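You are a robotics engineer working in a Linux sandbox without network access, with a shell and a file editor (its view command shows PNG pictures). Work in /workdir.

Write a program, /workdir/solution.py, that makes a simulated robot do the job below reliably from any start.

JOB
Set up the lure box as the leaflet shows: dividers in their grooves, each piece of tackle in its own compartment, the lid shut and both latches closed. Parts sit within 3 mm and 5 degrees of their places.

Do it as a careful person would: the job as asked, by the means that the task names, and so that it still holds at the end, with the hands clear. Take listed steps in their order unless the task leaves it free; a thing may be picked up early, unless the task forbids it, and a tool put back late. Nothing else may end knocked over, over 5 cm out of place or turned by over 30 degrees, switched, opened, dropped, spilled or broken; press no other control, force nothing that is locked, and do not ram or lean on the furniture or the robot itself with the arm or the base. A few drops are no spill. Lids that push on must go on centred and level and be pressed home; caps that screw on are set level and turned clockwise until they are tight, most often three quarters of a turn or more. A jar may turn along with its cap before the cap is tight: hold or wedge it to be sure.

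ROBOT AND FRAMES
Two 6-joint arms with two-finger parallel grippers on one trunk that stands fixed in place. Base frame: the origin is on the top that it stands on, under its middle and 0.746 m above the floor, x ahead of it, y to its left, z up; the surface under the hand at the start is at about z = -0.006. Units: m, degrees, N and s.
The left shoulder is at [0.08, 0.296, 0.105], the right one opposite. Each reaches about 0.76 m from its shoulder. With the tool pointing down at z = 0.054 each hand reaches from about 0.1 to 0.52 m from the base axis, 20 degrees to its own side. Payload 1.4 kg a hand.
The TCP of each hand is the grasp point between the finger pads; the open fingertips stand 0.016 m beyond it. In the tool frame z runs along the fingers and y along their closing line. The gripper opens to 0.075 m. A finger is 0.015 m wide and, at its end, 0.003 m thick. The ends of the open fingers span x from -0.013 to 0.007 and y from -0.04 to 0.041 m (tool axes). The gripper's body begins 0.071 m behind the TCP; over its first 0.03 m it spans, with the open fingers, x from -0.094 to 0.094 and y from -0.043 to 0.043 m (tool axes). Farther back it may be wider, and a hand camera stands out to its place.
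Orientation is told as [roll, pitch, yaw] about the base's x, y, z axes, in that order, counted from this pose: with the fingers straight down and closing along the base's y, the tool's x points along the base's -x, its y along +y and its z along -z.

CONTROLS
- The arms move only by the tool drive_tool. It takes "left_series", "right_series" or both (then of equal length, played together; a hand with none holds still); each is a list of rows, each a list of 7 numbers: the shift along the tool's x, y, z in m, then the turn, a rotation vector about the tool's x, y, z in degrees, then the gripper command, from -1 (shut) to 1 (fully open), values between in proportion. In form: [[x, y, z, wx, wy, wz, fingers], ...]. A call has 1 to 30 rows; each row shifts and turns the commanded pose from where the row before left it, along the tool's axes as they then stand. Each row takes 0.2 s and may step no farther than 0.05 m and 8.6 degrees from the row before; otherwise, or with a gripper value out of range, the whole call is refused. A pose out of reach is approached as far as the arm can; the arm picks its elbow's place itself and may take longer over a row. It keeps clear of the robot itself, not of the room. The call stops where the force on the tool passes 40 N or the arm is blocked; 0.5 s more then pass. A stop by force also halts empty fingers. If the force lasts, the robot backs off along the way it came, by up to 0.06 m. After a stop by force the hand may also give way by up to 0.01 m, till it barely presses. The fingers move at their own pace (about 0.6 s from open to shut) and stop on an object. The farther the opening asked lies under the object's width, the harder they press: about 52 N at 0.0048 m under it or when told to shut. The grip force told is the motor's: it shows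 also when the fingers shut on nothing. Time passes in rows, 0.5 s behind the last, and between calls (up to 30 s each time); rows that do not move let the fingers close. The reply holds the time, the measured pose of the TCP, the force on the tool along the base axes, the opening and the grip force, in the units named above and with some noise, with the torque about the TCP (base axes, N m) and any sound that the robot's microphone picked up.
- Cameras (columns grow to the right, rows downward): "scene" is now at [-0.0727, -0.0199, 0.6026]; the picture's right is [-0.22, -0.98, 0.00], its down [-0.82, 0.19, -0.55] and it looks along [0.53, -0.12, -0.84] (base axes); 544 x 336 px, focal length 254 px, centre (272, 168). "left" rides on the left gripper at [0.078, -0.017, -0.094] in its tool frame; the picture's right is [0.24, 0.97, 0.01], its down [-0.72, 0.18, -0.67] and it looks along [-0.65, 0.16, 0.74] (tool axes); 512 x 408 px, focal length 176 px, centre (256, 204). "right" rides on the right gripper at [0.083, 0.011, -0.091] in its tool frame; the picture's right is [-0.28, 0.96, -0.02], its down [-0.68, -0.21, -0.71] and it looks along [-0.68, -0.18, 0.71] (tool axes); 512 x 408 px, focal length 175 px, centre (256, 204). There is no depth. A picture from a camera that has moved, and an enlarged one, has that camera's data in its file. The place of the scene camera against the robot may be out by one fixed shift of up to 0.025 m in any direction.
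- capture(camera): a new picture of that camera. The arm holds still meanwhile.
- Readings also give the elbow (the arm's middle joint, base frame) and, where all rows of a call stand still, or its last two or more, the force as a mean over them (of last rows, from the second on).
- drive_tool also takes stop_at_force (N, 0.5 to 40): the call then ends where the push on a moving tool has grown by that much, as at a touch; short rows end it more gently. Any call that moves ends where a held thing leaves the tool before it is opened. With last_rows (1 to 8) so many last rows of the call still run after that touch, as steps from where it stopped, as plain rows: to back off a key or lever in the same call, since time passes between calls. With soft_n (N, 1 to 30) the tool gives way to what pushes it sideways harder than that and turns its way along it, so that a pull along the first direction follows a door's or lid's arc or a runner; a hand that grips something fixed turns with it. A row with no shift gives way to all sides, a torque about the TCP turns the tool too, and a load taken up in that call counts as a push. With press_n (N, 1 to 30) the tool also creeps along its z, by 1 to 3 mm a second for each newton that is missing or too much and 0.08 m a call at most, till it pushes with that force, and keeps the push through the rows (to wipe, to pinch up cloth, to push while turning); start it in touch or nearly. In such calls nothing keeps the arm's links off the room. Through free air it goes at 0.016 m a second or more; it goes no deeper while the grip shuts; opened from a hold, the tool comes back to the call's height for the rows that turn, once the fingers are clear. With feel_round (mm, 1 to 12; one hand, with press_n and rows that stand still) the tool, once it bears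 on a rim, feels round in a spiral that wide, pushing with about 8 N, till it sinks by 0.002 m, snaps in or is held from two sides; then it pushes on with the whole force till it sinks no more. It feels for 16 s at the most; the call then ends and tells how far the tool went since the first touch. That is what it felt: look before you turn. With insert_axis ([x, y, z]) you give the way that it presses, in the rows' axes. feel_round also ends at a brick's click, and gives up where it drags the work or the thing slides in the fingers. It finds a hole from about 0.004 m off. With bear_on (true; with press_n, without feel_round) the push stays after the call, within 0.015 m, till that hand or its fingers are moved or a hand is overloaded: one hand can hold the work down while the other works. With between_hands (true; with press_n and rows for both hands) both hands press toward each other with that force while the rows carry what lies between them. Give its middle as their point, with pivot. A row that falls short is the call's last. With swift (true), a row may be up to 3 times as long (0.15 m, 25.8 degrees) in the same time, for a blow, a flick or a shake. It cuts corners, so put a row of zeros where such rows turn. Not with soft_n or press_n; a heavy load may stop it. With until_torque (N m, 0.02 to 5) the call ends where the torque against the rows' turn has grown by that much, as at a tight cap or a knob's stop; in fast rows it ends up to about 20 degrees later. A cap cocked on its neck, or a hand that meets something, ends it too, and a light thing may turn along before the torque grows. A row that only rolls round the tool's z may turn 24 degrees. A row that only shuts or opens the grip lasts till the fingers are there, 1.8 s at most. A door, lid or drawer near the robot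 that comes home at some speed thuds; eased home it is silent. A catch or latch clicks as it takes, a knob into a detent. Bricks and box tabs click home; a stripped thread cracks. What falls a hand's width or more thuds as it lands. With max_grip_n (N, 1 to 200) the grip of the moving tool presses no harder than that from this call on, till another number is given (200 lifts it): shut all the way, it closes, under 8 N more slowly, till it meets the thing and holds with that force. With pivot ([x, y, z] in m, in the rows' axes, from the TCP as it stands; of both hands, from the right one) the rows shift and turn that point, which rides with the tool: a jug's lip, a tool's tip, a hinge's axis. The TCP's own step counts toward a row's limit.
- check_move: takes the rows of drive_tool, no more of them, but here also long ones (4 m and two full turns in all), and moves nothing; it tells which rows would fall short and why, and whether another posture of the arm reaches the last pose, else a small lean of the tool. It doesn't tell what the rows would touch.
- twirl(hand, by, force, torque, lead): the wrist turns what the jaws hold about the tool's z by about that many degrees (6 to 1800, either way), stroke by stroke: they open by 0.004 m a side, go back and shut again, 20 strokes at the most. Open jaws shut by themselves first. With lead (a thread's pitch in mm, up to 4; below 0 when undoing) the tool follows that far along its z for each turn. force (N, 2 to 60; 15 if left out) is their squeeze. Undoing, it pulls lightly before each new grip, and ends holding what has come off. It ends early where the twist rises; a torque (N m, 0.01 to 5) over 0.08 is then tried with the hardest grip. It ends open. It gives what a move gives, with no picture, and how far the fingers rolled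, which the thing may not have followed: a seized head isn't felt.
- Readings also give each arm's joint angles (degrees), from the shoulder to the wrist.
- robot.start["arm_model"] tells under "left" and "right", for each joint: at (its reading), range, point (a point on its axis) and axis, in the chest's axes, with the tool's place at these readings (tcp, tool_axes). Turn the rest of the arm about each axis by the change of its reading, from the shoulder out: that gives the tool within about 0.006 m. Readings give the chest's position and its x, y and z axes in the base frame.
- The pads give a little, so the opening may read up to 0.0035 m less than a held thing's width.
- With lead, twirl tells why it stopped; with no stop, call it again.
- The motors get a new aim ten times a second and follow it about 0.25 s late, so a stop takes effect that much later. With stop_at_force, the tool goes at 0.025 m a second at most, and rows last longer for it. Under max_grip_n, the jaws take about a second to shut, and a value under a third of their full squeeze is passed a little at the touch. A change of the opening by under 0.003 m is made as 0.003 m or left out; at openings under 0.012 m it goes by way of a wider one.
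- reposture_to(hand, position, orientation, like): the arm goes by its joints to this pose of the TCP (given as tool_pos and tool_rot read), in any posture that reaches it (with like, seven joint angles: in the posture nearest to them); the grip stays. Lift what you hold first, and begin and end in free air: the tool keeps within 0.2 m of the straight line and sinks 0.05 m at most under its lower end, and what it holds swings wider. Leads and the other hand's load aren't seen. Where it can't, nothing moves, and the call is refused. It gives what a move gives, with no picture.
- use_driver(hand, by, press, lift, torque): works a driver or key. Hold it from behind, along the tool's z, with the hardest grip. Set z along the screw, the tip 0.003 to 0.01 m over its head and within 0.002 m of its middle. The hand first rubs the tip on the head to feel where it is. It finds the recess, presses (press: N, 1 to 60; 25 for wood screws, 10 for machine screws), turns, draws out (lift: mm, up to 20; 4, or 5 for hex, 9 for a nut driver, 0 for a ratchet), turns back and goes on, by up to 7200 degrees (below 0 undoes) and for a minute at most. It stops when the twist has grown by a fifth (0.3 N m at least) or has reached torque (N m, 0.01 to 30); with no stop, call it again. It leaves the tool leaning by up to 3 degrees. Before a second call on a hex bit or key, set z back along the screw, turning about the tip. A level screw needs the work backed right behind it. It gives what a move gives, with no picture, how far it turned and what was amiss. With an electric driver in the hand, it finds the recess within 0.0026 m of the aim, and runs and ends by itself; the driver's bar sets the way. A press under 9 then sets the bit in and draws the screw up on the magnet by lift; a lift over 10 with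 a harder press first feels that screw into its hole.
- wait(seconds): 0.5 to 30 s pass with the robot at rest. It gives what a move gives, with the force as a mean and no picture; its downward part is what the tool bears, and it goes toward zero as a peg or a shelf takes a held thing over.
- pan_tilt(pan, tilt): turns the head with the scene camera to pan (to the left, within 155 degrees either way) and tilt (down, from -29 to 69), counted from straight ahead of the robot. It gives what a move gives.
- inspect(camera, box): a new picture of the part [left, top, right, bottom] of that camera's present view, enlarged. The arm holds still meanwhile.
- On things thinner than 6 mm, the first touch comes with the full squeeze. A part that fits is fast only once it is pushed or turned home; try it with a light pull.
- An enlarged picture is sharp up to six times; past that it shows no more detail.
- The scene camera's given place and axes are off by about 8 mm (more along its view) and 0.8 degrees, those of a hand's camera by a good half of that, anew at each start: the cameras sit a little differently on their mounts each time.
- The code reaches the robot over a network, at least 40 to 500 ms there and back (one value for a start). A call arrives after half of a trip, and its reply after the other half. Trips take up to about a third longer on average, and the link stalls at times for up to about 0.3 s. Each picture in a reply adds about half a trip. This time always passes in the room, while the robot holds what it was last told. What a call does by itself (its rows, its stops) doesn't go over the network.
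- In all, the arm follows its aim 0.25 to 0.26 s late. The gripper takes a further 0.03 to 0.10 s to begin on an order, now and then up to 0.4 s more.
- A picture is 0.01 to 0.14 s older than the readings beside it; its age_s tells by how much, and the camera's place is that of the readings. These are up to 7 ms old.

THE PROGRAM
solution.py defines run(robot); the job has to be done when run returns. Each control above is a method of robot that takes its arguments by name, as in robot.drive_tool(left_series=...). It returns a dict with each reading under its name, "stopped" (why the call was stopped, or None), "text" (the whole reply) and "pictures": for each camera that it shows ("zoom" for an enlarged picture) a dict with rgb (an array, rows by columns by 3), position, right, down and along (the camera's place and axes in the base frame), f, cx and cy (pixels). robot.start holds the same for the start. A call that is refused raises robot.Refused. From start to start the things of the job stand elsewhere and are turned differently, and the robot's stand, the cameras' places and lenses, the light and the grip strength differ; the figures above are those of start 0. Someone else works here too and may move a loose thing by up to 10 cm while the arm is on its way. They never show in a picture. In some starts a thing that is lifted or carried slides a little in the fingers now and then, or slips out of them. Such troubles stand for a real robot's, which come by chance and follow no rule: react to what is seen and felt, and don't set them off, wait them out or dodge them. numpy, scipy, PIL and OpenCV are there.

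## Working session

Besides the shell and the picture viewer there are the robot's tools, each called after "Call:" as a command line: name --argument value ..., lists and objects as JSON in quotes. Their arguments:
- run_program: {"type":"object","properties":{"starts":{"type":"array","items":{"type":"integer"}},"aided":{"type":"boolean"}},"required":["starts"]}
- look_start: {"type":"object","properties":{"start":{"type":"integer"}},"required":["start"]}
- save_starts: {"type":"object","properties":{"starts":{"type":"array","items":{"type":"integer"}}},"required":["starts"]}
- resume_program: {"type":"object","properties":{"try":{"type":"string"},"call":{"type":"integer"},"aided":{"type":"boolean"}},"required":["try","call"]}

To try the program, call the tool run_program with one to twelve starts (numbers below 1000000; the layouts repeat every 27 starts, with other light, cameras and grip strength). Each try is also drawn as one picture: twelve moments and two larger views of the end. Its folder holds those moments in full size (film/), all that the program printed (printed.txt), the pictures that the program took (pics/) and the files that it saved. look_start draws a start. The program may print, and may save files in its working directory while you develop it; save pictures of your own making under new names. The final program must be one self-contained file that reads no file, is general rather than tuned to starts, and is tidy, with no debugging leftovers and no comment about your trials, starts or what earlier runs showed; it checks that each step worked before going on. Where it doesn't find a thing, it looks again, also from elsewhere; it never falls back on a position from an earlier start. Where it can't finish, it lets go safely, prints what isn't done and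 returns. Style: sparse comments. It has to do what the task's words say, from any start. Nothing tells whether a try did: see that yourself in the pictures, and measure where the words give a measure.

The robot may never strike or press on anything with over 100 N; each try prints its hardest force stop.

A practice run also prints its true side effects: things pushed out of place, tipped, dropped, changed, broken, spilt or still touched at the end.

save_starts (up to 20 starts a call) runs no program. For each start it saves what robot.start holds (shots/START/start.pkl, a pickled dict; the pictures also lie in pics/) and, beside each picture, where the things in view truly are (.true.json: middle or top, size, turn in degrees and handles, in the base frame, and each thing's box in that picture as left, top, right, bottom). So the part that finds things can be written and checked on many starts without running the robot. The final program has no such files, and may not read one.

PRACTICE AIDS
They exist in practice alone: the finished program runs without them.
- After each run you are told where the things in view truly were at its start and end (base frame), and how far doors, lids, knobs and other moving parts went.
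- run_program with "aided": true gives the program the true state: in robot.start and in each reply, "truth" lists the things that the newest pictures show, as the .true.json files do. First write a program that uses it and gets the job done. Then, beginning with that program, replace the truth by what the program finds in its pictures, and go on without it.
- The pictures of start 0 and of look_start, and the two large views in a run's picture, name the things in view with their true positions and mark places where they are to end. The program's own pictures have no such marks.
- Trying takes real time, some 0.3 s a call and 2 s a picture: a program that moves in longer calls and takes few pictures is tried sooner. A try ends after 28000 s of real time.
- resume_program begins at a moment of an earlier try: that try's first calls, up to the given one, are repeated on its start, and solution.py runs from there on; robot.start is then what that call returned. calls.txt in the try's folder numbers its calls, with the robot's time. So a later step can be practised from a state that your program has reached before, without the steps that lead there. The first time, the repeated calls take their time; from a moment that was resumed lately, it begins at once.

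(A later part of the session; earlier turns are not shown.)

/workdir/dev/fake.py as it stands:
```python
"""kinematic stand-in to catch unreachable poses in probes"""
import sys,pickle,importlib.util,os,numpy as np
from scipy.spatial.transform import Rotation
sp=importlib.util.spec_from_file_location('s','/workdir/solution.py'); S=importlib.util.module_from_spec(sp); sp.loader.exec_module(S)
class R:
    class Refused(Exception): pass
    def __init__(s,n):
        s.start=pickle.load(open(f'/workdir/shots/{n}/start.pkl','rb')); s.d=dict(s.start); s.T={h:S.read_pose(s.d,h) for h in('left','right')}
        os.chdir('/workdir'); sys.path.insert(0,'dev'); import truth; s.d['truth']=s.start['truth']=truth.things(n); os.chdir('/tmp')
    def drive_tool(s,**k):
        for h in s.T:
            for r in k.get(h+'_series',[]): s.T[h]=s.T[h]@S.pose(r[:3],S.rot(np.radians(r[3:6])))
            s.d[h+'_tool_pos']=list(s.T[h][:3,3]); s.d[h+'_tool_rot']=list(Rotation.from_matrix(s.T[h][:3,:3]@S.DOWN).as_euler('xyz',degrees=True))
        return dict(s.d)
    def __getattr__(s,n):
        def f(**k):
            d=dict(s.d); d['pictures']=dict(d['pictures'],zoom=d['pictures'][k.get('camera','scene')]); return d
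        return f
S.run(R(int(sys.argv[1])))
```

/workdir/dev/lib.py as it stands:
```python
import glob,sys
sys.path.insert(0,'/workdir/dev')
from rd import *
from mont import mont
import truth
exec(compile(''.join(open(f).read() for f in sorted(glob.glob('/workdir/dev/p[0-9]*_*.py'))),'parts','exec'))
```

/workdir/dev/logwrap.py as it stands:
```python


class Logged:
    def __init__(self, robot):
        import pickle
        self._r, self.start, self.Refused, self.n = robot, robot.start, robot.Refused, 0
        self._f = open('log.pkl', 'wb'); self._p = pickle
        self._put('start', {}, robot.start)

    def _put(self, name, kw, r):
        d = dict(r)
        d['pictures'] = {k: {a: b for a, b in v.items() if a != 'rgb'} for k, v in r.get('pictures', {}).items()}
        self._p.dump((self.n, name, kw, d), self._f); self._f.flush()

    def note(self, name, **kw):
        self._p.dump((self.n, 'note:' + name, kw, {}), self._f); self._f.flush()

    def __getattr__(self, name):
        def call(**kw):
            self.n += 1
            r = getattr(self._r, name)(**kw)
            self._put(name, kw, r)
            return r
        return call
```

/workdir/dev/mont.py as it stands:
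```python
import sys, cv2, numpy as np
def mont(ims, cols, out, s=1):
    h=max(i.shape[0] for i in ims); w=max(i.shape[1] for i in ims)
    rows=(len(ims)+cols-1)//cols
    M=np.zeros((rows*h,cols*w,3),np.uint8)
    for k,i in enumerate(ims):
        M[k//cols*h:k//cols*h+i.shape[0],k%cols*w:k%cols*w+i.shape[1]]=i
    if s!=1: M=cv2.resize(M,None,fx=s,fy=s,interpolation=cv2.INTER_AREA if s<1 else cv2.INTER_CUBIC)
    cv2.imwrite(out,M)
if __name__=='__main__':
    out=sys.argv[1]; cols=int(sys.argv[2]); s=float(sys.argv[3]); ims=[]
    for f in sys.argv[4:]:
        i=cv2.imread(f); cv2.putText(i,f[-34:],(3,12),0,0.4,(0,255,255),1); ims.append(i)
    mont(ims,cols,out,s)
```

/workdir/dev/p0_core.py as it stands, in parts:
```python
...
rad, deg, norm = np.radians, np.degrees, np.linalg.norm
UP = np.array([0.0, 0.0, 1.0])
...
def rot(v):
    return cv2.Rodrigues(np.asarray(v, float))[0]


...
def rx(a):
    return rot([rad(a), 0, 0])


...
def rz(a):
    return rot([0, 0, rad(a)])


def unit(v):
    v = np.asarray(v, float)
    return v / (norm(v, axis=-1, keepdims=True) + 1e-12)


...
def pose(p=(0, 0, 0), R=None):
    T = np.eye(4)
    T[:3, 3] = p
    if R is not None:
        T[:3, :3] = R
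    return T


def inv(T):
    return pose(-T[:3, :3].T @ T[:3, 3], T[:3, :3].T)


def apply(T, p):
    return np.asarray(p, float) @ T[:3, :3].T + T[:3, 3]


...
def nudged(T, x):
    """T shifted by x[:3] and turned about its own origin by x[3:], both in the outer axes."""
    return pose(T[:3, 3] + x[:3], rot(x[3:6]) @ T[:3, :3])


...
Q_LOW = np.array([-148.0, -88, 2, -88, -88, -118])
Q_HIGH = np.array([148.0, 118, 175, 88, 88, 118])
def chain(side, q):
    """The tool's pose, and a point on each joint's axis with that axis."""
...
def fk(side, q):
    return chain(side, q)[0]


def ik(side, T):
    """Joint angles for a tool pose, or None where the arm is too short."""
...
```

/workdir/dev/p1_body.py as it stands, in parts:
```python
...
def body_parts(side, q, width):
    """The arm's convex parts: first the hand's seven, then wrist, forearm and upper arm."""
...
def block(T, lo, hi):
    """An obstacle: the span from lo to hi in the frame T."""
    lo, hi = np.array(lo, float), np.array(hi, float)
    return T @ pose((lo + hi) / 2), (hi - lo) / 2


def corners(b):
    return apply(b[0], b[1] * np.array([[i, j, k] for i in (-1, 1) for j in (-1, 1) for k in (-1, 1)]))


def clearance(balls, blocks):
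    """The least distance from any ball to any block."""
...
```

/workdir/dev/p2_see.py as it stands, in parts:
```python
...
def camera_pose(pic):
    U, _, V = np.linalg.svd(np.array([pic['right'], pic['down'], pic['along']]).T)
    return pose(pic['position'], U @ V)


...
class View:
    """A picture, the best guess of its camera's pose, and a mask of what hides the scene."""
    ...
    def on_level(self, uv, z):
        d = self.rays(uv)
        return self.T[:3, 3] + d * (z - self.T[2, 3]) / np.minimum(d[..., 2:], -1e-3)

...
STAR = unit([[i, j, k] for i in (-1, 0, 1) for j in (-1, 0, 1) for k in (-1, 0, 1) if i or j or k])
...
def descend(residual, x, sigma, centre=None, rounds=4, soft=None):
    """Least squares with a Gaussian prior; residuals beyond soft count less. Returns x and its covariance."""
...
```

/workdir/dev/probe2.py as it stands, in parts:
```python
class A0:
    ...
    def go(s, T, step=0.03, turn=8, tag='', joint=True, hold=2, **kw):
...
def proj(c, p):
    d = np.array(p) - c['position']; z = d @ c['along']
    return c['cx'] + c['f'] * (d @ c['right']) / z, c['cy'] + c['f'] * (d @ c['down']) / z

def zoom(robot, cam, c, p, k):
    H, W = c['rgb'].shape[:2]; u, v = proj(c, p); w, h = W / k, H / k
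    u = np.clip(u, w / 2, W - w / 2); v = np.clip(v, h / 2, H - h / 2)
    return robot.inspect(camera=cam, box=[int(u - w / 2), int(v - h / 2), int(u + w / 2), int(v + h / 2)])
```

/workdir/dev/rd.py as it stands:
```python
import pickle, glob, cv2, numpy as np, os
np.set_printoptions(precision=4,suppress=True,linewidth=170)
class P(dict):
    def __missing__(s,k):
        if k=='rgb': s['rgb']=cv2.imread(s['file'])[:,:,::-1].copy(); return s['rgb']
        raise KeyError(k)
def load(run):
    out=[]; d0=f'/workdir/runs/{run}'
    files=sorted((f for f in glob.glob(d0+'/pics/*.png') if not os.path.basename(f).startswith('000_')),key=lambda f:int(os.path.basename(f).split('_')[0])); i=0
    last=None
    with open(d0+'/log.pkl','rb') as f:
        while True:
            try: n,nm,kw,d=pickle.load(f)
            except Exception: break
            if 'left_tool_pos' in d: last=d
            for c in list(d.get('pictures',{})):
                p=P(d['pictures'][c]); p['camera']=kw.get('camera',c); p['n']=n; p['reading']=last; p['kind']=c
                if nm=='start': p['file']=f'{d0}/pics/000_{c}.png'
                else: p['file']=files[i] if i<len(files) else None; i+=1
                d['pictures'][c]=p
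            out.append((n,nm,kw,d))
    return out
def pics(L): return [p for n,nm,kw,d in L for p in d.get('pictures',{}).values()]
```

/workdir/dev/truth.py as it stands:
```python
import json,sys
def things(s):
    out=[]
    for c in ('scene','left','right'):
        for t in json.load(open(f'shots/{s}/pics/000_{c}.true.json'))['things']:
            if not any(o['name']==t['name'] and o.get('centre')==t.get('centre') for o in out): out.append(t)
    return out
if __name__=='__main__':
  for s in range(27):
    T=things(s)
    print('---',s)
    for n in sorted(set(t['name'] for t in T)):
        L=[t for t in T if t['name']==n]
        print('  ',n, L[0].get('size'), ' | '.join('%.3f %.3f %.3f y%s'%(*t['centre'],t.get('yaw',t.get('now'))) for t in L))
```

View /workdir/pics/c0.png

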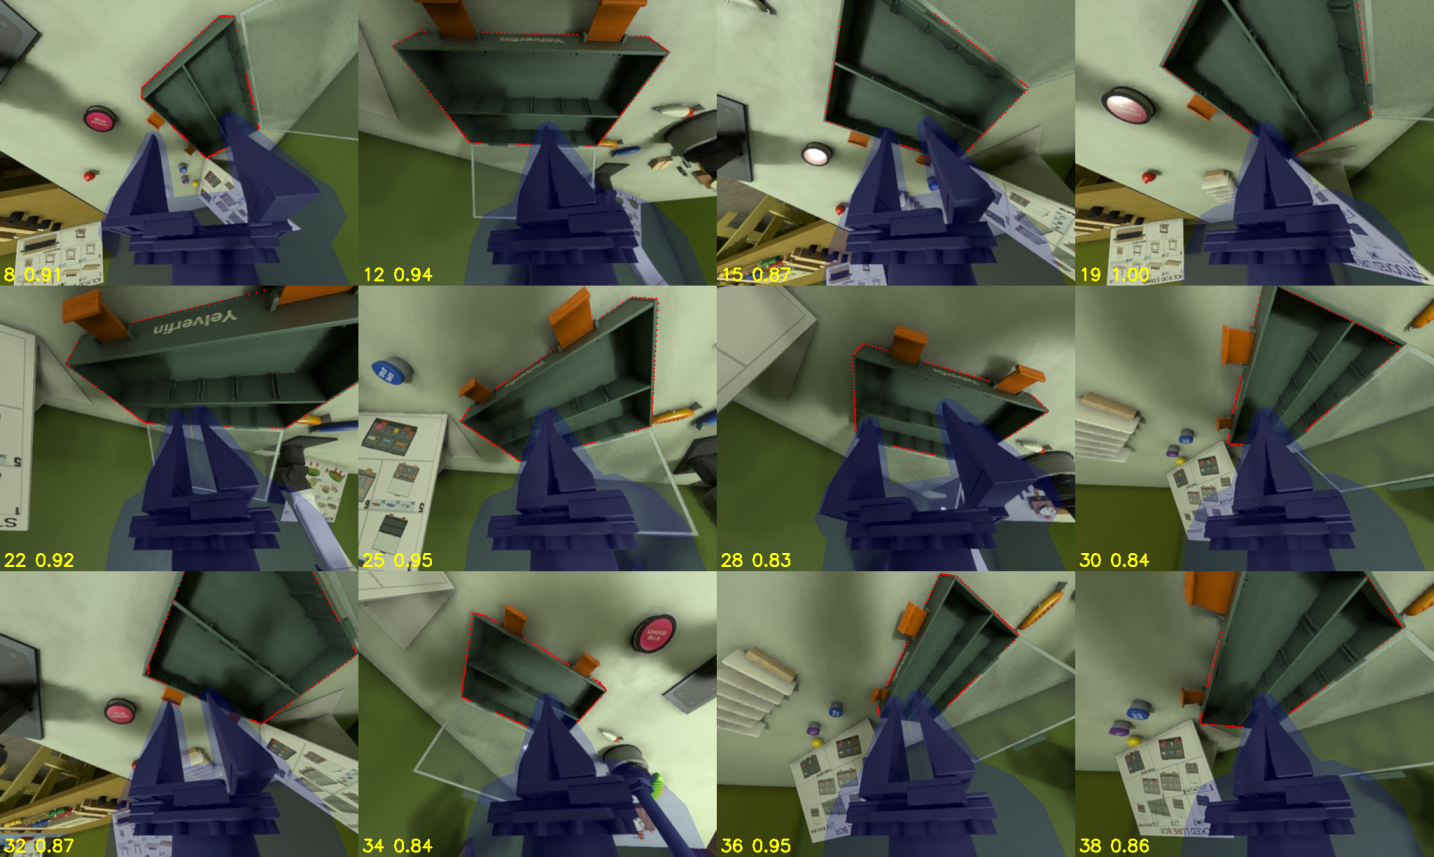

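```bash
cd /workdir && cat > dev/c2.py <<'EOF'
from lib import *
import pickle
D=pickle.load(open('dev/c1.pkl','rb'))
def torques(q):
    T,P,A=chain('right',q)
    m=[((P[1]+P[2])/2,1.2,1),((P[2]+P[3])/2,1.0,2),((P[3]+P[4])/2,0.45,3),(P[4],0.4,4),(apply(T,[-0.035,0,-0.1]),0.8,5)]
    return np.array([sum(np.cross(c-P[j],[0,0,-9.81*w])@A[j] for c,w,k in m if k>=j) for j in range(6)])
for s,O in D.items():
    O=[o for o in O if o['sh']>0.7]
    for o in O:
        o['q']=ik('right',o['T']); o['X']=inv(o['T'])@o['C']; o['tau']=torques(o['q'])
    print(s,'X spread',np.std([o['X'][:3,3] for o in O],0)*1e3)
    def res(x,mode,split=False):
        r=[]
        for o in O:
            q=o['q']+x[:6]+(x[12:18]*o['tau'] if mode>=1 else 0)+(x[24:30]*np.tanh(o['tau']/0.2) if mode>=2 else 0)
            C=fk('right',q)@nudged(o['X'],x[6:12])
            P=o['P'].copy(); P[:,0]*=1+x[18]/.135; P[:,1]*=1+x[19]/.085; P[:,2]*=1+x[20]/.045; P[:,1]+=x[21]
            c=apply(inv(C)@o['B'],P); uv=o['c']+o['f']*(1+x[22])*c[:,:2]/c[:,2:]
            r.append(((uv-o['uv'])*o['normal']).sum(1))
        if split: return r
        return np.r_[np.concatenate(r),x/np.r_[[3]*6,[.004]*3,[.01]*3,[1]*6,[.002]*4,1e-4,1,[2]*6]]
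    for mode in (0,1,2):
        f=least_squares(res,np.zeros(30),args=(mode,),loss='soft_l1',f_scale=0.5,x_scale='jac')
        x=f.x; r=res(x,mode,True)
        print(mode,'med',np.median(np.abs(np.concatenate(r))).round(2),'off',x[:6].round(2),'cam',(x[6:9]*1e3).round(1),deg(x[9:12]).round(2),'k',x[12:18].round(2),'dim',(x[18:22]*1e3).round(2),'b',x[24:30].round(2))
    print(np.round([np.median(np.abs(a)) for a in r],1))
EOF
time python dev/c2.py
```

```text
0 X spread [0.3137 0.2258 0.1595]
0 med 0.69 off [-0.32 -0.94  1.57 -0.65 -0.26  0.79] cam [0.9 0.2 0.5] [ 0.32  0.15 -0.21] k [-0. -0. -0. -0. -0. -0.] dim [0.92 0.4  1.06 0.28] b [0. 0. 0. 0. 0. 0.]
1 med 0.59 off [-0.55 -2.46 -1.33 -0.67 -0.36  0.52] cam [-1.3 -0.4  4. ] [ 0.2   0.41 -0.12] k [-0.    0.13  0.59  0.13  0.43 -9.26] dim [-0.41 -0.4  -0.26 -1.34] b [0. 0. 0. 0. 0. 0.]
2 med 0.58 off [-0.59 -1.72 -1.35 -0.84 -0.28  0.35] cam [-1.3 -0.6  3.3] [ 0.11  0.31 -0.04] k [ 0.    0.12  0.72 -0.84 -1.53 -0.05] dim [-0.61 -0.69  0.12 -2.28] b [ 0.   -0.58 -0.5   0.41  0.44 -1.66]
[1.  0.3 0.5 1.3 1.1 0.7 0.6 2.1 2.  0.5 0.3 0.3 0.6 6.5 0.5 0.6 0.3 0.9 1.2 0.4 1.8 0.5 1.  2.  0.3 0.4 0.4 0.4 0.2 0.4]
3 X spread [0.1647 0.2213 0.1794]
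0 med 1.22 off [-1.22  0.08 -0.41  2.69  0.33  1.12] cam [ 6.5  1.6 -0.8] [ 0.25 -0.18 -1.93] k [ 0.  0. -0. -0.  0.  0.] dim [-2.25 -0.01  5.47 -5.22] b [0. 0. 0. 0. 0. 0.]
1 med 1.1 off [-0.93  2.19  1.6   3.69  0.21  0.36] cam [8.2 3.8 5.3] [ 0.26 -0.04 -1.  ] k [ 0.   -0.27 -0.78  1.09  1.4  -0.26] dim [-0.38  1.37  1.82 -0.4 ] b [0. 0. 0. 0. 0. 0.]
2 med 1.12 off [-0.95  1.29  1.32  3.67  0.28  0.38] cam [7.6 3.5 4.4] [ 0.21 -0.05 -1.06] k [ 0.   -0.23 -0.77  0.09 -1.23 -0.02] dim [-0.91  0.87  3.34 -1.39] b [-0.    0.47  0.49  0.33  0.6  -0.4 ]
[1.2 1.6 2.6 2.3 0.2 0.6 0.4 2.7 0.7 1.7 0.5 1.1 0.5 0.9 1.2 3.  1.4 0.5 0.6 0.6 3.9 1.3 2.1 1.4 0.7 0.9 3.9 0.9 0.5 1.3]
17 X spread [0.1656 0.1439 0.1396]
0 med 0.83 off [ 0.14 -1.06  1.18 -1.67  0.02  0.1 ] cam [ 7.6 -3.8 -8.2] [ 0.41  0.56 -0.02] k [-0. -0.  0. -0. -0.  0.] dim [-1.01  0.91  2.66  7.02] b [0. 0. 0. 0. 0. 0.]
1 med 0.74 off [ 0.32 -1.47  3.87 -2.36 -0.18  0.19] cam [  7.7  -3.8 -12.7] [0.48 0.43 0.01] k [-0.    0.05 -0.29 -0.15 -1.08  8.78] dim [-1.06  0.68  2.94  3.62] b [0. 0. 0. 0. 0. 0.]
2 med 0.72 off [ 0.27 -0.88  2.88 -2.36 -0.17  0.11] cam [  7.9  -3.7 -12.7] [0.47 0.38 0.  ] k [ 0.    0.04 -0.26 -0.54 -0.13  0.04] dim [-1.12  0.63  2.9   4.14] b [-0.   -0.36  0.74  0.13 -0.28  2.53]
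[0.8 0.6 0.5 0.2 0.6 0.7 1.2 0.5 3.9 1.  1.1 1.1 0.7 1.1 1.5 0.3 0.4 0.6 1.6 1.  0.6 1.6 1.3 1.7 0.8 1.1 0.4 0.7 1.  1.1]
21 X spread [0.1757 0.1909 0.1851]
0 med 1.39 off [-1.28  1.31  0.87  2.6   0.99  1.68] cam [-8.9 -6.8 -0.5] [-0.24 -0.23  0.18] k [-0. -0. -0. -0.  0. -0.] dim [-1.85 -0.35 -0.34 -9.68] b [0. 0. 0. 0. 0. 0.]
1 med 1.22 off [-1.38  0.24  4.56  1.7   0.94  1.43] cam [-8.9 -6.2 -4.6] [-0.24 -0.15  0.24] k [-0.    0.01 -0.5   1.25 -2.54  0.97] dim [-0.86  0.61  2.27 -7.79] b [0. 0. 0. 0. 0. 0.]
2 med 1.15 off [-1.32 -0.43  4.21  1.81  1.02  1.57] cam [-9.4 -6.6 -3. ] [-0.3  -0.23  0.16] k [-0.    0.04 -0.55  1.28 -6.87  0.05] dim [-1.85 -0.22  2.72 -9.4 ] b [-0.    0.18  0.81  0.    1.15  3.12]
[1.5 4.3 1.1 1.4 3.  0.5 0.7 0.9 0.8 4.8 0.7 2.1 6.1 0.8 2.3 2.6 0.9 1.  0.9 0.5 0.9 1.1 3.9 0.3 0.8 1.4 1.7 1.4 1.4 2. ]
real	0m21.993s
user	0m42.495s
sys	0m0.089s
```

```bash
cd /workdir && cat > dev/c3.py <<'EOF'
from lib import *
import pickle
from scipy.sparse import lil_matrix
D=pickle.load(open('dev/c1.pkl','rb'))
exec(open('dev/c2.py').read().split("D=pickle")[1].split("for s,O")[0].split("\n",1)[1])
# 1: dims from free poses
def prep(o,x):
    P=o['P'].copy(); P[:,1]*=1+x[0]/.085; P[:,2]*=1+x[1]/.045; return P
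def vres(o,P,M,g):
    c=apply(M,P); xy=c[:,:2]/c[:,2:]; r2=(xy**2).sum(1,keepdims=True); uv=o['c']+g[4:6]+o['f']*(1+g[2]+g[3]*r2)*xy
    return ((uv-o['uv'])*o['normal']).sum(1)+g[6]
for s,O in D.items():
    O=[o for o in O if o['sh']>0.75]
    g=np.zeros(7); sg=np.array([.003,.003,.02,.02,3,3,1])
    for it in range(6):
        H=np.diag(1/sg**2); b=g/sg**2; R=[]
        for o in O:
            P=prep(o,g)
            x,_=descend(lambda y:vres(o,P,nudged(o['M'],y),g)/0.2,np.zeros(6),[.05]*3+[.3]*3,soft=3); o['M']=nudged(o['M'],x)
            F=lambda z: vres(o,prep(o,g+z[6:]),nudged(o['M'],z[:6]),g+z[6:])/0.2
            r=F(np.zeros(13)); J=np.array([(F(d)-r)/1e-6 for d in np.eye(13)*1e-6]).T; w=1/(1+(r/3)**2)**2
            A=J.T@(J*w[:,None]); c=J.T@(w*r); K=A[6:,:6]@np.linalg.inv(A[:6,:6]+np.eye(6))
            H+=A[6:,6:]-K@A[:6,6:]; b+=c[6:]-K@c[:6]; R.append(r*0.2)
        g-=np.linalg.solve(H,b)
    print(s,'dy,dz mm',(g[:2]*1e3).round(2),'f,k1',g[2:4].round(4),'c',g[4:6].round(2),'bias',g[6].round(2),'sd',np.sqrt(np.diag(np.linalg.inv(H))).round(4),'med',np.median(np.abs(np.concatenate(R))).round(3))
EOF
time python dev/c3.py
```

```text
0 dy,dz mm [ 0.55 -0.41] f,k1 [-0.0026 -0.0002] c [-0.36 -1.45] bias -0.29 sd [0.0001 0.0002 0.0013 0.0004 0.0798 0.1417 0.0989] med 0.104
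3 dy,dz mm [ 0.73 -0.76] f,k1 [-0.0007  0.0009] c [ 0.48 -1.48] bias -0.27 sd [0.0001 0.0003 0.0017 0.0004 0.0967 0.1875 0.1511] med 0.095
17 dy,dz mm [ 0.24 -1.92] f,k1 [-0.0063 -0.0011] c [0.39 0.24] bias -0.05 sd [0.0001 0.0003 0.002  0.0005 0.0976 0.2589 0.1596] med 0.123
21 dy,dz mm [ 0.28 -1.9 ] f,k1 [0.0037 0.0025] c [0.99 1.5 ] bias -0.21 sd [0.0001 0.0003 0.0014 0.0005 0.1138 0.2333 0.13  ] med 0.11
real	0m1.224s
user	0m1.390s
sys	0m0.036s
```

```bash
cd /workdir && ls runs/008_start0/pics/*.png | wc -l && python dev/mont.py pics/a.png 8 0.4 $(ls runs/008_start0/pics/*.png | sed -n 4,43p)
```

```text
36
```

View /workdir/pics/a.png

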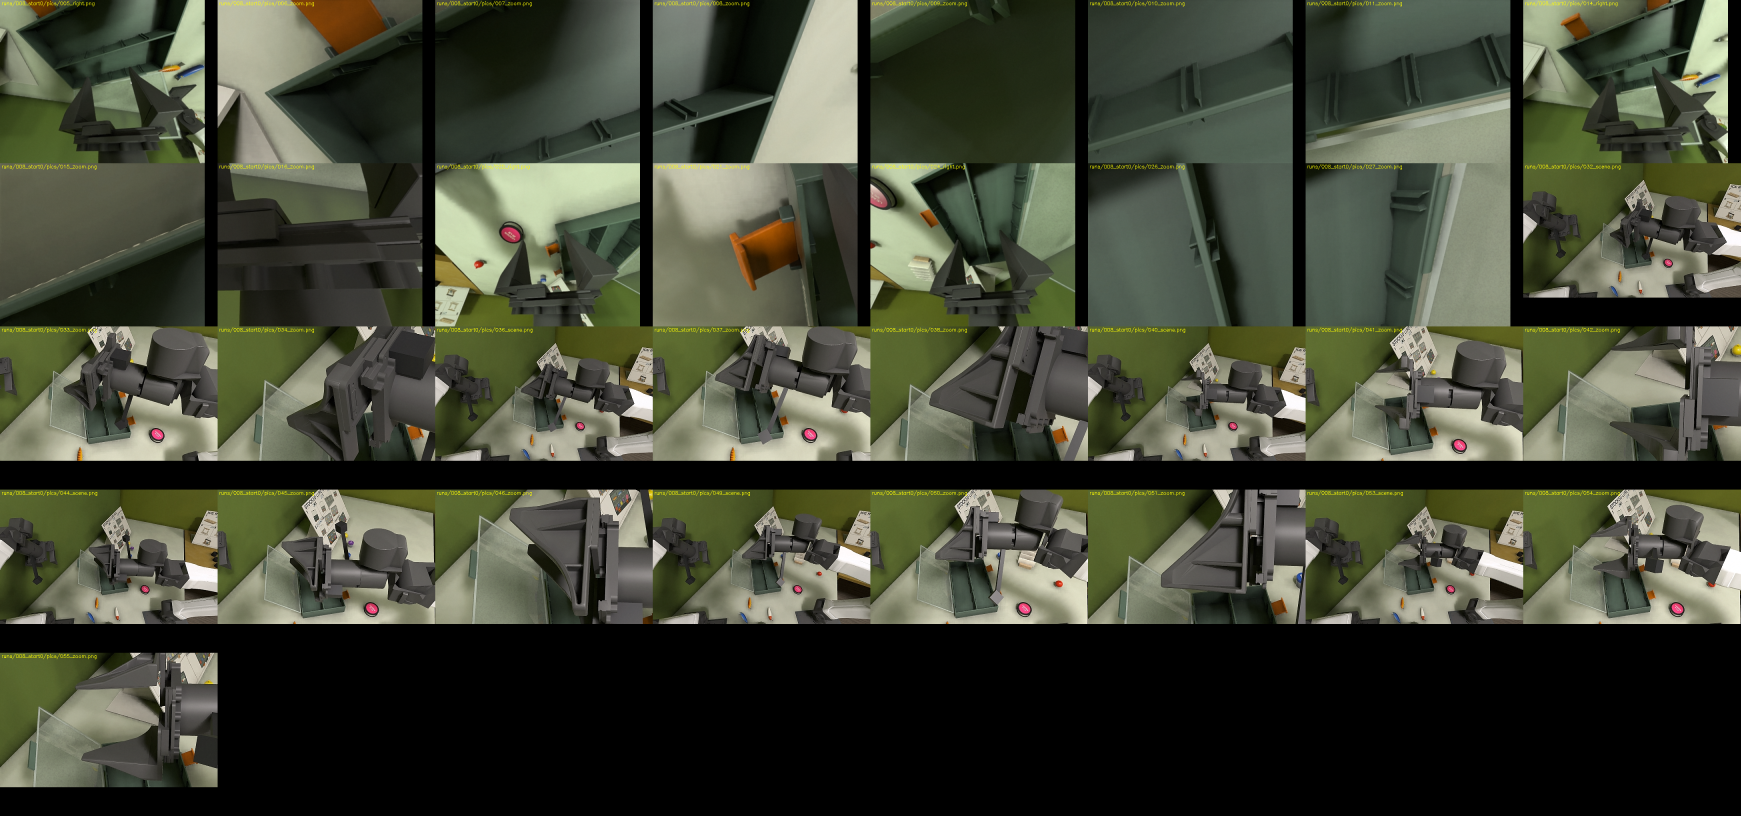

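```bash
cd /workdir && ls start0/pics shots/0/pics; python -c "
import json
d=json.load(open('shots/0/pics/000_scene.true.json'))
print(d.keys())
for t in d['things']: print(t)
" | cut -c1-330; python dev/mont.py pics/a.png 1 2.5 start0/pics/000_scene.png
```

```text
shots/0/pics:
000_left.json
000_left.png
000_left.true.json
000_right.json
000_right.png
000_right.true.json
000_scene.json
000_scene.png
000_scene.true.json

start0/pics:
000_left.json
000_left.png
000_right.json
000_right.png
000_scene.json
000_scene.png
dict_keys(['time_s', 'things'])
{'name': 'lure box', 'centre': [0.358, -0.045, 0.017], 'size': [0.27, 0.177, 0.045], 'yaw': 4.0, 'tilt': 0, 'foot_top_z': [-0.006, 0.039], 'box': [216, 108, 298, 203]}
{'name': 'divider', 'centre': [0.463, -0.333, 0.02], 'size': [0.003, 0.079, 0.039], 'yaw': -30.0, 'tilt': 3, 'foot_top_z': [0.0, 0.039], 'box': [324, 102, 350, 116]}
{'name': 'divider', 'centre': [0.492, -0.35, 0.02], 'size': [0.003, 0.079, 0.039], 'yaw': -30.0, 'tilt': 3, 'foot_top_z': [0.0, 0.039], 'box': [326, 95, 352, 106]}
{'name': 'divider', 'centre': [0.522, -0.367, 0.02], 'size': [0.003, 0.079, 0.039], 'yaw': -30.0, 'tilt': 3, 'foot_top_z': [0.0, 0.039], 'box': [328, 88, 353, 99]}
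{'name': 'divider', 'centre': [0.551, -0.384, 0.02], 'size': [0.003, 0.079, 0.039], 'yaw': -30.0, 'tilt': 3, 'foot_top_z': [0.0, 0.039], 'box': [330, 82, 354, 92]}
{'name': 'divider', 'centre': [0.581, -0.401, 0.02], 'size': [0.003, 0.079, 0.039], 'yaw': -30.0, 'tilt': 3, 'foot_top_z': [0.0, 0.039], 'box': [331, 76, 356, 86]}
{'name': 'divider', 'centre': [0.621, -0.397, 0.02], 'size': [0.003, 0.079, 0.039], 'yaw': -29.0, 'tilt': 3, 'foot_top_z': [0.0, 0.039], 'box': [326, 69, 350, 79]}
{'name': 'round bobber', 'centre': [0.33, -0.441, 0.011], 'size': [0.031, 0.031, 0.034], 'yaw': -35.0, 'tilt': 0, 'foot_top_z': [-0.006, 0.028], 'box': [380, 131, 391, 141]}
{'name': 'split shot tub', 'centre': [0.531, -0.217, 0.008], 'size': [0.032, 0.032, 0.028], 'yaw': -176.0, 'tilt': 0, 'foot_top_z': [-0.006, 0.022], 'box': [292, 97, 301, 109]}
{'name': 'round bobber', 'centre': [0.707, -0.245, 0.011], 'size': [0.031, 0.031, 0.034], 'yaw': 85.0, 'tilt': 0, 'foot_top_z': [-0.006, 0.028], 'box': [287, 65, 295, 74]}
{'name': 'swivel tub', 'centre': [0.627, -0.259, 0.008], 'size': [0.032, 0.032, 0.028], 'yaw': 138.0, 'tilt': 0, 'foot_top_z': [-0.006, 0.022], 'box': [296, 77, 305, 89]}
{'name': 'leader spool', 'centre': [0.226, -0.245, 0.003], 'size': [0.056, 0.056, 0.018], 'yaw': -155.0, 'tilt': 0, 'foot_top_z': [-0.006, 0.012], 'box': [325, 168, 347, 189]}
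{'name': 'small crankbait', 'centre': [0.168, 0.064, 0.003], 'size': [0.069, 0.024, 0.018], 'yaw': -3.0, 'tilt': 0, 'foot_top_z': [-0.006, 0.012], 'box': [222, 209, 233, 236]}
{'name': 'small crankbait', 'centre': [0.096, 0.1, 0.003], 'size': [0.069, 0.024, 0.018], 'yaw': -145.0, 'tilt': 0, 'foot_top_z': [-0.006, 0.012], 'box': [201, 243, 227, 264]}
{'name': 'small crankbait', 'centre': [0.101, -0.046, 0.003], 'size': [0.069, 0.024, 0.018], 'yaw': 1.0, 'tilt': 0, 'foot_top_z': [-0.006, 0.012], 'box': [270, 223, 284, 252]}
{'name': 'lure box lid', 'centre': [0.348, 0.101, 0.105], 'handles': [[0.344, 0.16, 0.175]], 'moves': 'turns', 'axis': [-1.0, -0.07, 0.0], 'pivot': [0.352, 0.044, 0.039], 'now': 130.0, 'shut_open': [0.0, 130.0], 'box': [159, 95, 233, 196]}
```

View /workdir/pics/a.png

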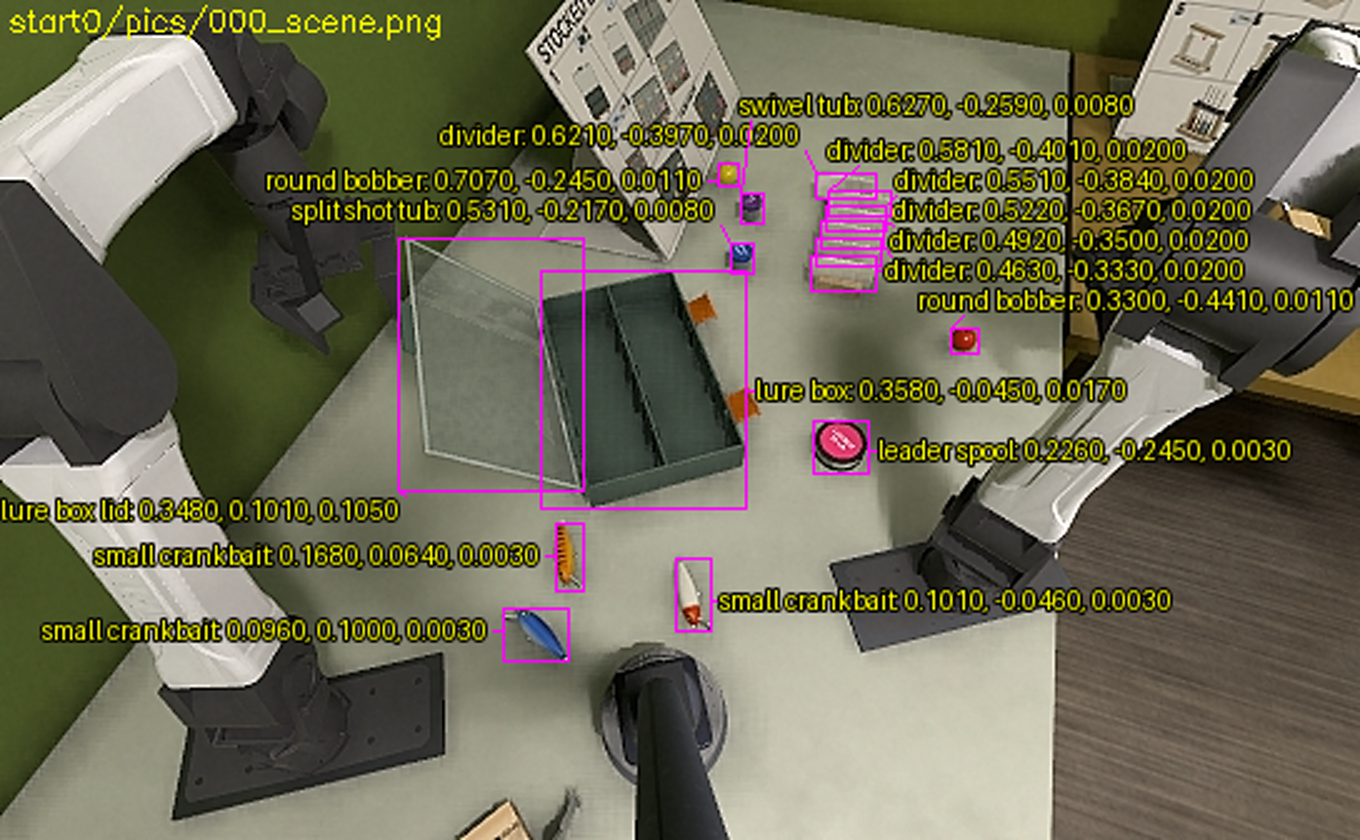

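View /workdir/runs/005_start3/leaf.png

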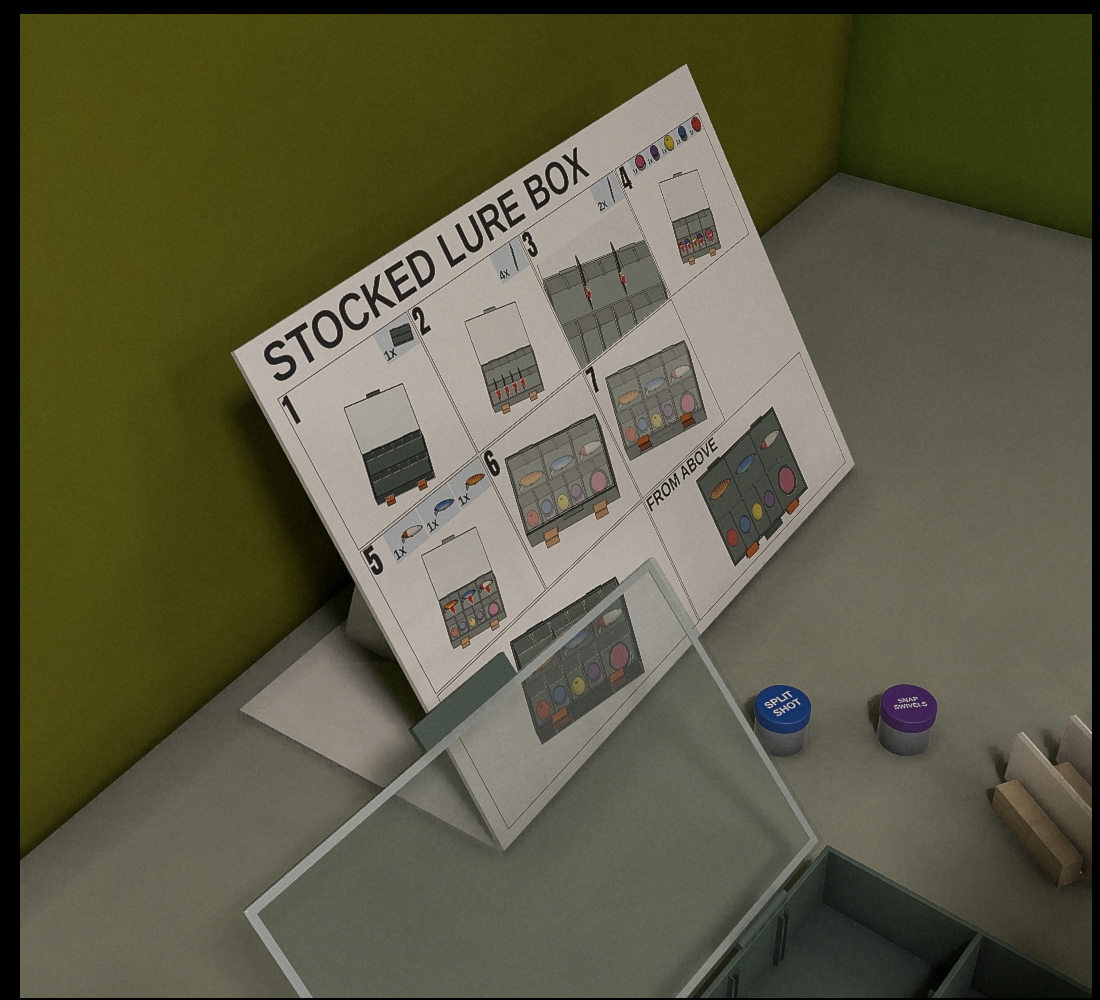

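```bash
cd /workdir && python dev/mont.py pics/a.png 7 0.45 $(ls runs/007_start0/pics/*.png | sed -n 4,43p)
```

```text
(no output)
```

View /workdir/pics/a.png

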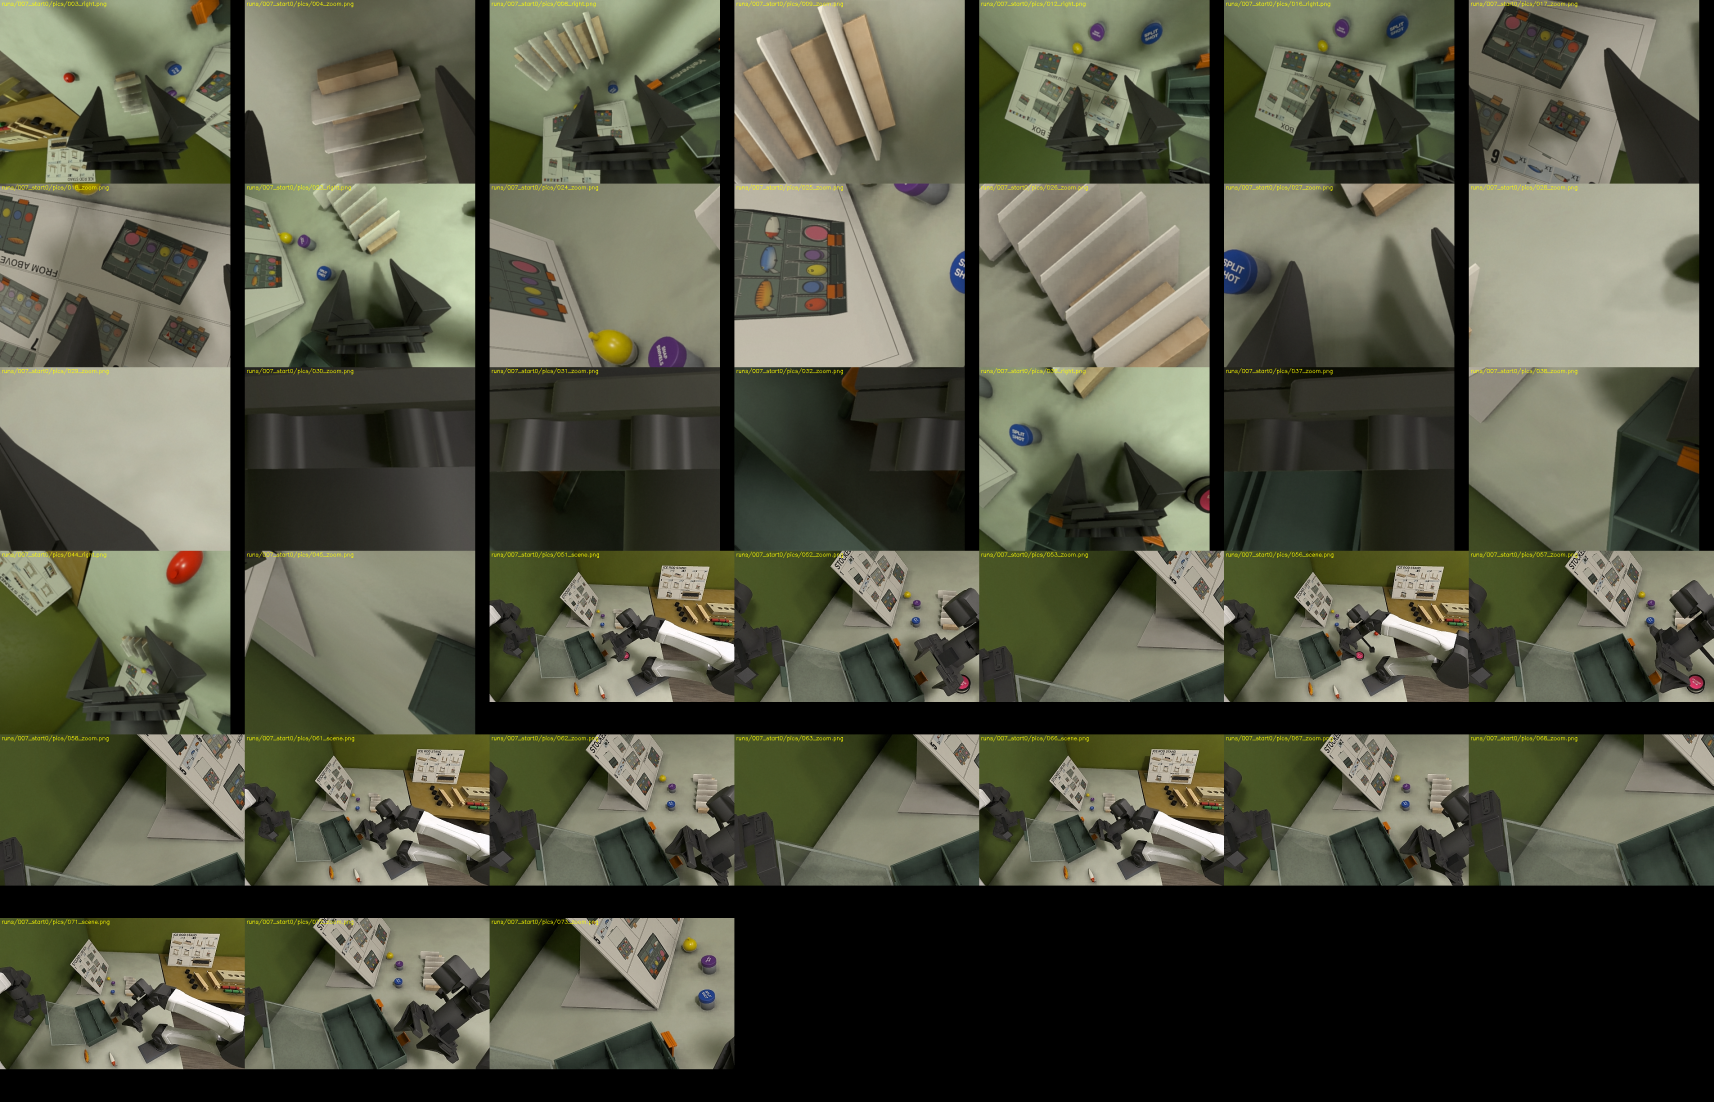

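```bash
cd /workdir && cat > dev/r4.py <<'EOF'

def run(robot):
    np.set_printoptions(suppress=True, linewidth=200)
    import builtins; pr=builtins.print; globals()['print']=lambda *a: None
    robot = Logged(robot); R = A0(robot, 'right'); L = A0(robot, 'left')
    TR=robot.start['truth']
    t=[t for t in TR if t['name']=='lure box'][0]
    B = pose([*t['centre'][:2],t['foot_top_z'][0]], rz(t['yaw']))
    sv=View(robot.start['pictures']['scene'],camera_pose(robot.start['pictures']['scene']))
    panel=sv.on_level([285,39],0.045); a=sv.on_level([267,104],-0.006); b=sv.on_level([296,37],-0.006)
    LF=pose(a,rz(deg(np.arctan2(*(b-a)[1::-1]))))
    obs=[block(B,[-2,-2,-1],[2,2,0.04]), block(B@pose([0,0.089,0.045],rx(-130)),[-.135,-.195,0],[.135,0,0.005]), block(pose(),[-.05,-.05,0],[.05,.05,.7]),
         block(LF@pose(R=rx(-15)),[0,0,0],[.45,.1,.32])]
    def cap(n): return robot.capture(camera=n)['pictures'][n]
    L.go(fk('left',[0,-20,100,70,0,0]))
    q=np.array([ik('right',R.cmd)[0],-20,100,60,0,0.]); R.go(fk('right',q))
    rng=np.random.default_rng(1); st={'q':q}; R.g=-1
    def free(a,b): return all(clearance(np.vstack(body_parts('right',a+(b-a)*s,0.02)[:-1]),obs)>0.015 for s in np.linspace(0,1,15))
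    def look(aim,dirn,dist,tag):
        best=None
        for it in range(4000):
            d=unit(unit(dirn)+rng.normal(0,0.12,3)); cam=aim+d*dist*rng.uniform(1,1.3)
            u=unit([rng.uniform(-.5,.1),rng.uniform(-.4,.2),0.9]); v=-d
            Rm=rot(v*rng.uniform(-3.2,3.2))@rot(unit(np.cross(u,v))*np.arccos(u@v))
            T=pose(cam-Rm@[0.082,0.016,-0.093],Rm); q1=ik('right',T)
            if q1 is None or (q1<Q_LOW+4).any() or (q1>Q_HIGH-4).any() or q1[2]<30: continue
            c=norm(cam-aim-unit(dirn)*dist)
            if (best is None or c<best[0]) and free(q1,np.array([q1[0],-20,100,60,0,0])): best=c,q1,T
        if best is None: pr('none',tag); return
        _,q1,T=best
        if not free(st['q'],q1):
            R.go(fk('right',[st['q'][0],-20,100,60,0,0]),step=0.045,turn=8.5); R.go(fk('right',[q1[0],-20,100,60,0,0]),step=0.045,turn=8.5)
        R.go(T,step=0.045,turn=8.5,hold=5); st['q']=q1; c=cap('right'); robot.note('look',tag=tag,aim=aim); pr(tag,robot.n,end='; '); return c
    def mosaic(c,P,k):
        uv=np.array([proj(c,p) for p in P]); lo=np.maximum(uv.min(0)-12,0); hi=np.minimum(uv.max(0)+12,[512,408]); w=np.array([512,408])/k
        n=np.ceil((hi-lo)/w/0.95).astype(int)
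        for u in (np.linspace(lo[0],hi[0]-w[0],n[0]) if n[0]>1 else [(lo[0]+hi[0]-w[0])/2]):
            for v in (np.linspace(lo[1],hi[1]-w[1],n[1]) if n[1]>1 else [(lo[1]+hi[1]-w[1])/2]):
                u=int(np.clip(u,0,512-w[0])); v=int(np.clip(v,0,408-w[1])); robot.inspect(camera='right',box=[u,v,u+int(w[0]),v+int(w[1])])
    c=look(panel,LF[:3,:3]@[-0.2,-0.8,0.6],0.17,'panel')
    if c: mosaic(c,panel+0.05*STAR,4)
    c=look(apply(LF,[.2,.05,.14]),LF[:3,:3]@[-0.3,-0.8,0.4],0.3,'leaflet')
    for d in ([0,0,1],[0,-.7,1],[-.3,-1,.6],[-.8,0,1],[-.5,.35,1],[.4,-.6,1]):
        c=look(apply(B,[0,0,0.03]),B[:3,:3]@d,0.2,'box')
        if c: mosaic(c,corners(block(B,[-.135,-.12,0],[.135,.09,.045])),4)
    for t in TR:
        p=np.array(t['centre'])
        if t['name'] in('leader spool','small crankbait','split shot tub') or (t['name']=='round bobber' and p[0]<0.4):
            home=unit([.06-p[0],-.3-p[1],0])
            for d in (UP,UP+home*1.1,UP*0.8+rz(70)@home):
                c=look(p,d,0.16,t['name'])
                if c: zoom(robot,'right',c,p,4)
    p=np.array([.507,-.358,.02])
    for d in (UP,[-.5,-.87,.8],[-.87,.5,.8]):
        c=look(p,d,0.16,'rack')
        if c: mosaic(c,p+0.09*STAR*[1,1,.2],4)
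EOF
cat dev/p0_core.py dev/p1_body.py dev/p2_see.py dev/logwrap.py dev/probe2.py dev/r4.py > solution.py && time python dev/fake.py 0
```

```text
panel 4; leaflet 7; box 9; box 14; box 19; box 24; box 29; box 35; round bobber 40; round bobber 43; round bobber 46; split shot tub 49; split shot tub 52; split shot tub 55; leader spool 58; leader spool 61; leader spool 64; small crankbait 67; small crankbait 70; small crankbait 73; small crankbait 78; small crankbait 83; small crankbait 86; small crankbait 89; small crankbait 92; small crankbait 95; rack 99; rack 102; rack 105; 
real	0m12.364s
user	0m12.427s
sys	0m0.091s
```

Call:
run_program --starts '[0]' --aided true

```text
start 0: the program ran to its end; ended at 193 s after 167 calls; force stops 0; side effects: none; picture: runs/012_start0/film.png
truly, at the start (base frame, m): lure box middle [0.358, -0.045, 0.017], turned 4.0 degrees; divider middle [0.463, -0.333, 0.02], turned -30.0 degrees; divider middle [0.492, -0.35, 0.02], turned -30.0 degrees; divider middle [0.522, -0.367, 0.02], turned -30.0 degrees; divider middle [0.551, -0.384, 0.02], turned -30.0 degrees; divider middle [0.581, -0.401, 0.02], turned -30.0 degrees; divider middle [0.621, -0.397, 0.02], turned -29.0 degrees; round bobber middle [0.33, -0.441, 0.011], turned -35.0 degrees; split shot tub middle [0.531, -0.217, 0.008], turned -176.0 degrees; round bobber middle [0.707, -0.245, 0.011], turned 85.0 degrees; swivel tub middle [0.627, -0.259, 0.008], turned 138.0 degrees; leader spool middle [0.226, -0.245, 0.003], turned -155.0 degrees; small crankbait middle [0.168, 0.064, 0.003], turned -3.0 degrees; small crankbait middle [0.096, 0.1, 0.003], turned -145.0 degrees; small crankbait middle [0.101, -0.046, 0.003], turned 1.0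 degrees; lure box lid middle [0.348, 0.101, 0.105], turned to 130.0 degrees (shut 0.0, open 130.0)
truly, at the end (base frame, m): lure box middle [0.358, -0.045, 0.017], turned 4.0 degrees; divider middle [0.463, -0.333, 0.02], turned -30.0 degrees; divider middle [0.492, -0.35, 0.02], turned -30.0 degrees; divider middle [0.522, -0.367, 0.02], turned -30.0 degrees; divider middle [0.551, -0.384, 0.02], turned -30.0 degrees; divider middle [0.581, -0.401, 0.02], turned -30.0 degrees; divider middle [0.621, -0.397, 0.02], turned -29.0 degrees; round bobber middle [0.33, -0.441, 0.011], turned -35.0 degrees; split shot tub middle [0.531, -0.217, 0.008], turned -176.0 degrees; round bobber middle [0.707, -0.245, 0.011], turned 85.0 degrees; swivel tub middle [0.627, -0.259, 0.008], turned 138.0 degrees; leader spool middle [0.226, -0.245, 0.003], turned -155.0 degrees; small crankbait middle [0.168, 0.064, 0.003], turned -3.0 degrees; small crankbait middle [0.096, 0.1, 0.003], turned -145.0 degrees; small crankbait middle [0.101, -0.046, 0.003], turned 1.0 degrees; divider block middle [0.536, -0.375, 0.003], turned -30.0 degrees
truly, parts that move: lure box lid turns from 0 (shut) to 130 (open) degrees: 130 at the start, 130 to 130 on the way, 130 at the end; right lure box latch turns from 0 (shut) to 70 (open) degrees: 70 at the start, 70 to 70 on the way, 70 at the end; left lure box latch turns from 0 (shut) to 70 (open) degrees: 70 at the start, 70 to 70 on the way, 70 at the end
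panel 4; leaflet 10; box 12; box 23; box 40; box 52; box 63; box 78; round bobber 92; round bobber 95; round bobber 98; split shot tub 101; split shot tub 104; split shot tub 107; leader spool 110; leader spool 113; leader spool 116; small crankbait 119; small crankbait 122; small crankbait 125; small crankbait 130; small crankbait 135; small crankbait 138; small crankbait 141; small crankbait 144; small crankbait 147; rack 151; rack 157; rack 163;
```

```bash
cd /workdir && cat > dev/m2.py <<'EOF'
from lib import *
L=load('012_start0'); groups=[]
for n,nm,kw,d in L:
    if nm=='capture': groups.append(dict(wide=d['pictures']['right'],z=[]))
    if nm=='note:look': groups[-1].update(kw)
    if nm=='inspect': groups[-1]['z'].append(d['pictures']['zoom'])
def stitch(g,k=4):
    w=g['wide']; big=cv2.resize(w['rgb'].astype('f4'),None,fx=k,fy=k,interpolation=cv2.INTER_CUBIC); ref=big.copy()
    for z in g['z']:
        s=w['f']*k/z['f']
        A=np.array([[s,0,w['cx']*k-.5-s*(z['cx']-.5)],[0,s,w['cy']*k-.5-s*(z['cy']-.5)]])
        im=cv2.warpAffine(z['rgb'].astype('f4'),A,big.shape[1::-1]); m=cv2.warpAffine(np.ones(z['rgb'].shape[:2],'f4'),A,big.shape[1::-1])>0.999
        big[m]=im[m]*(ref[m].mean(0)/im[m].mean(0))
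    return dict(w,rgb=np.clip(big,0,255).astype('u1'),f=w['f']*k,cx=w['cx']*k,cy=w['cy']*k)
if __name__=='__main__':
    mont([g['z'][0]['rgb'][:,:,::-1] for g in groups[8:26]],6,'pics/a.png',0.6)
    cv2.imwrite('pics/b.png',stitch(groups[0])['rgb'][::2,::2,::-1])
EOF
python dev/m2.py
```

```text
(no output)
```

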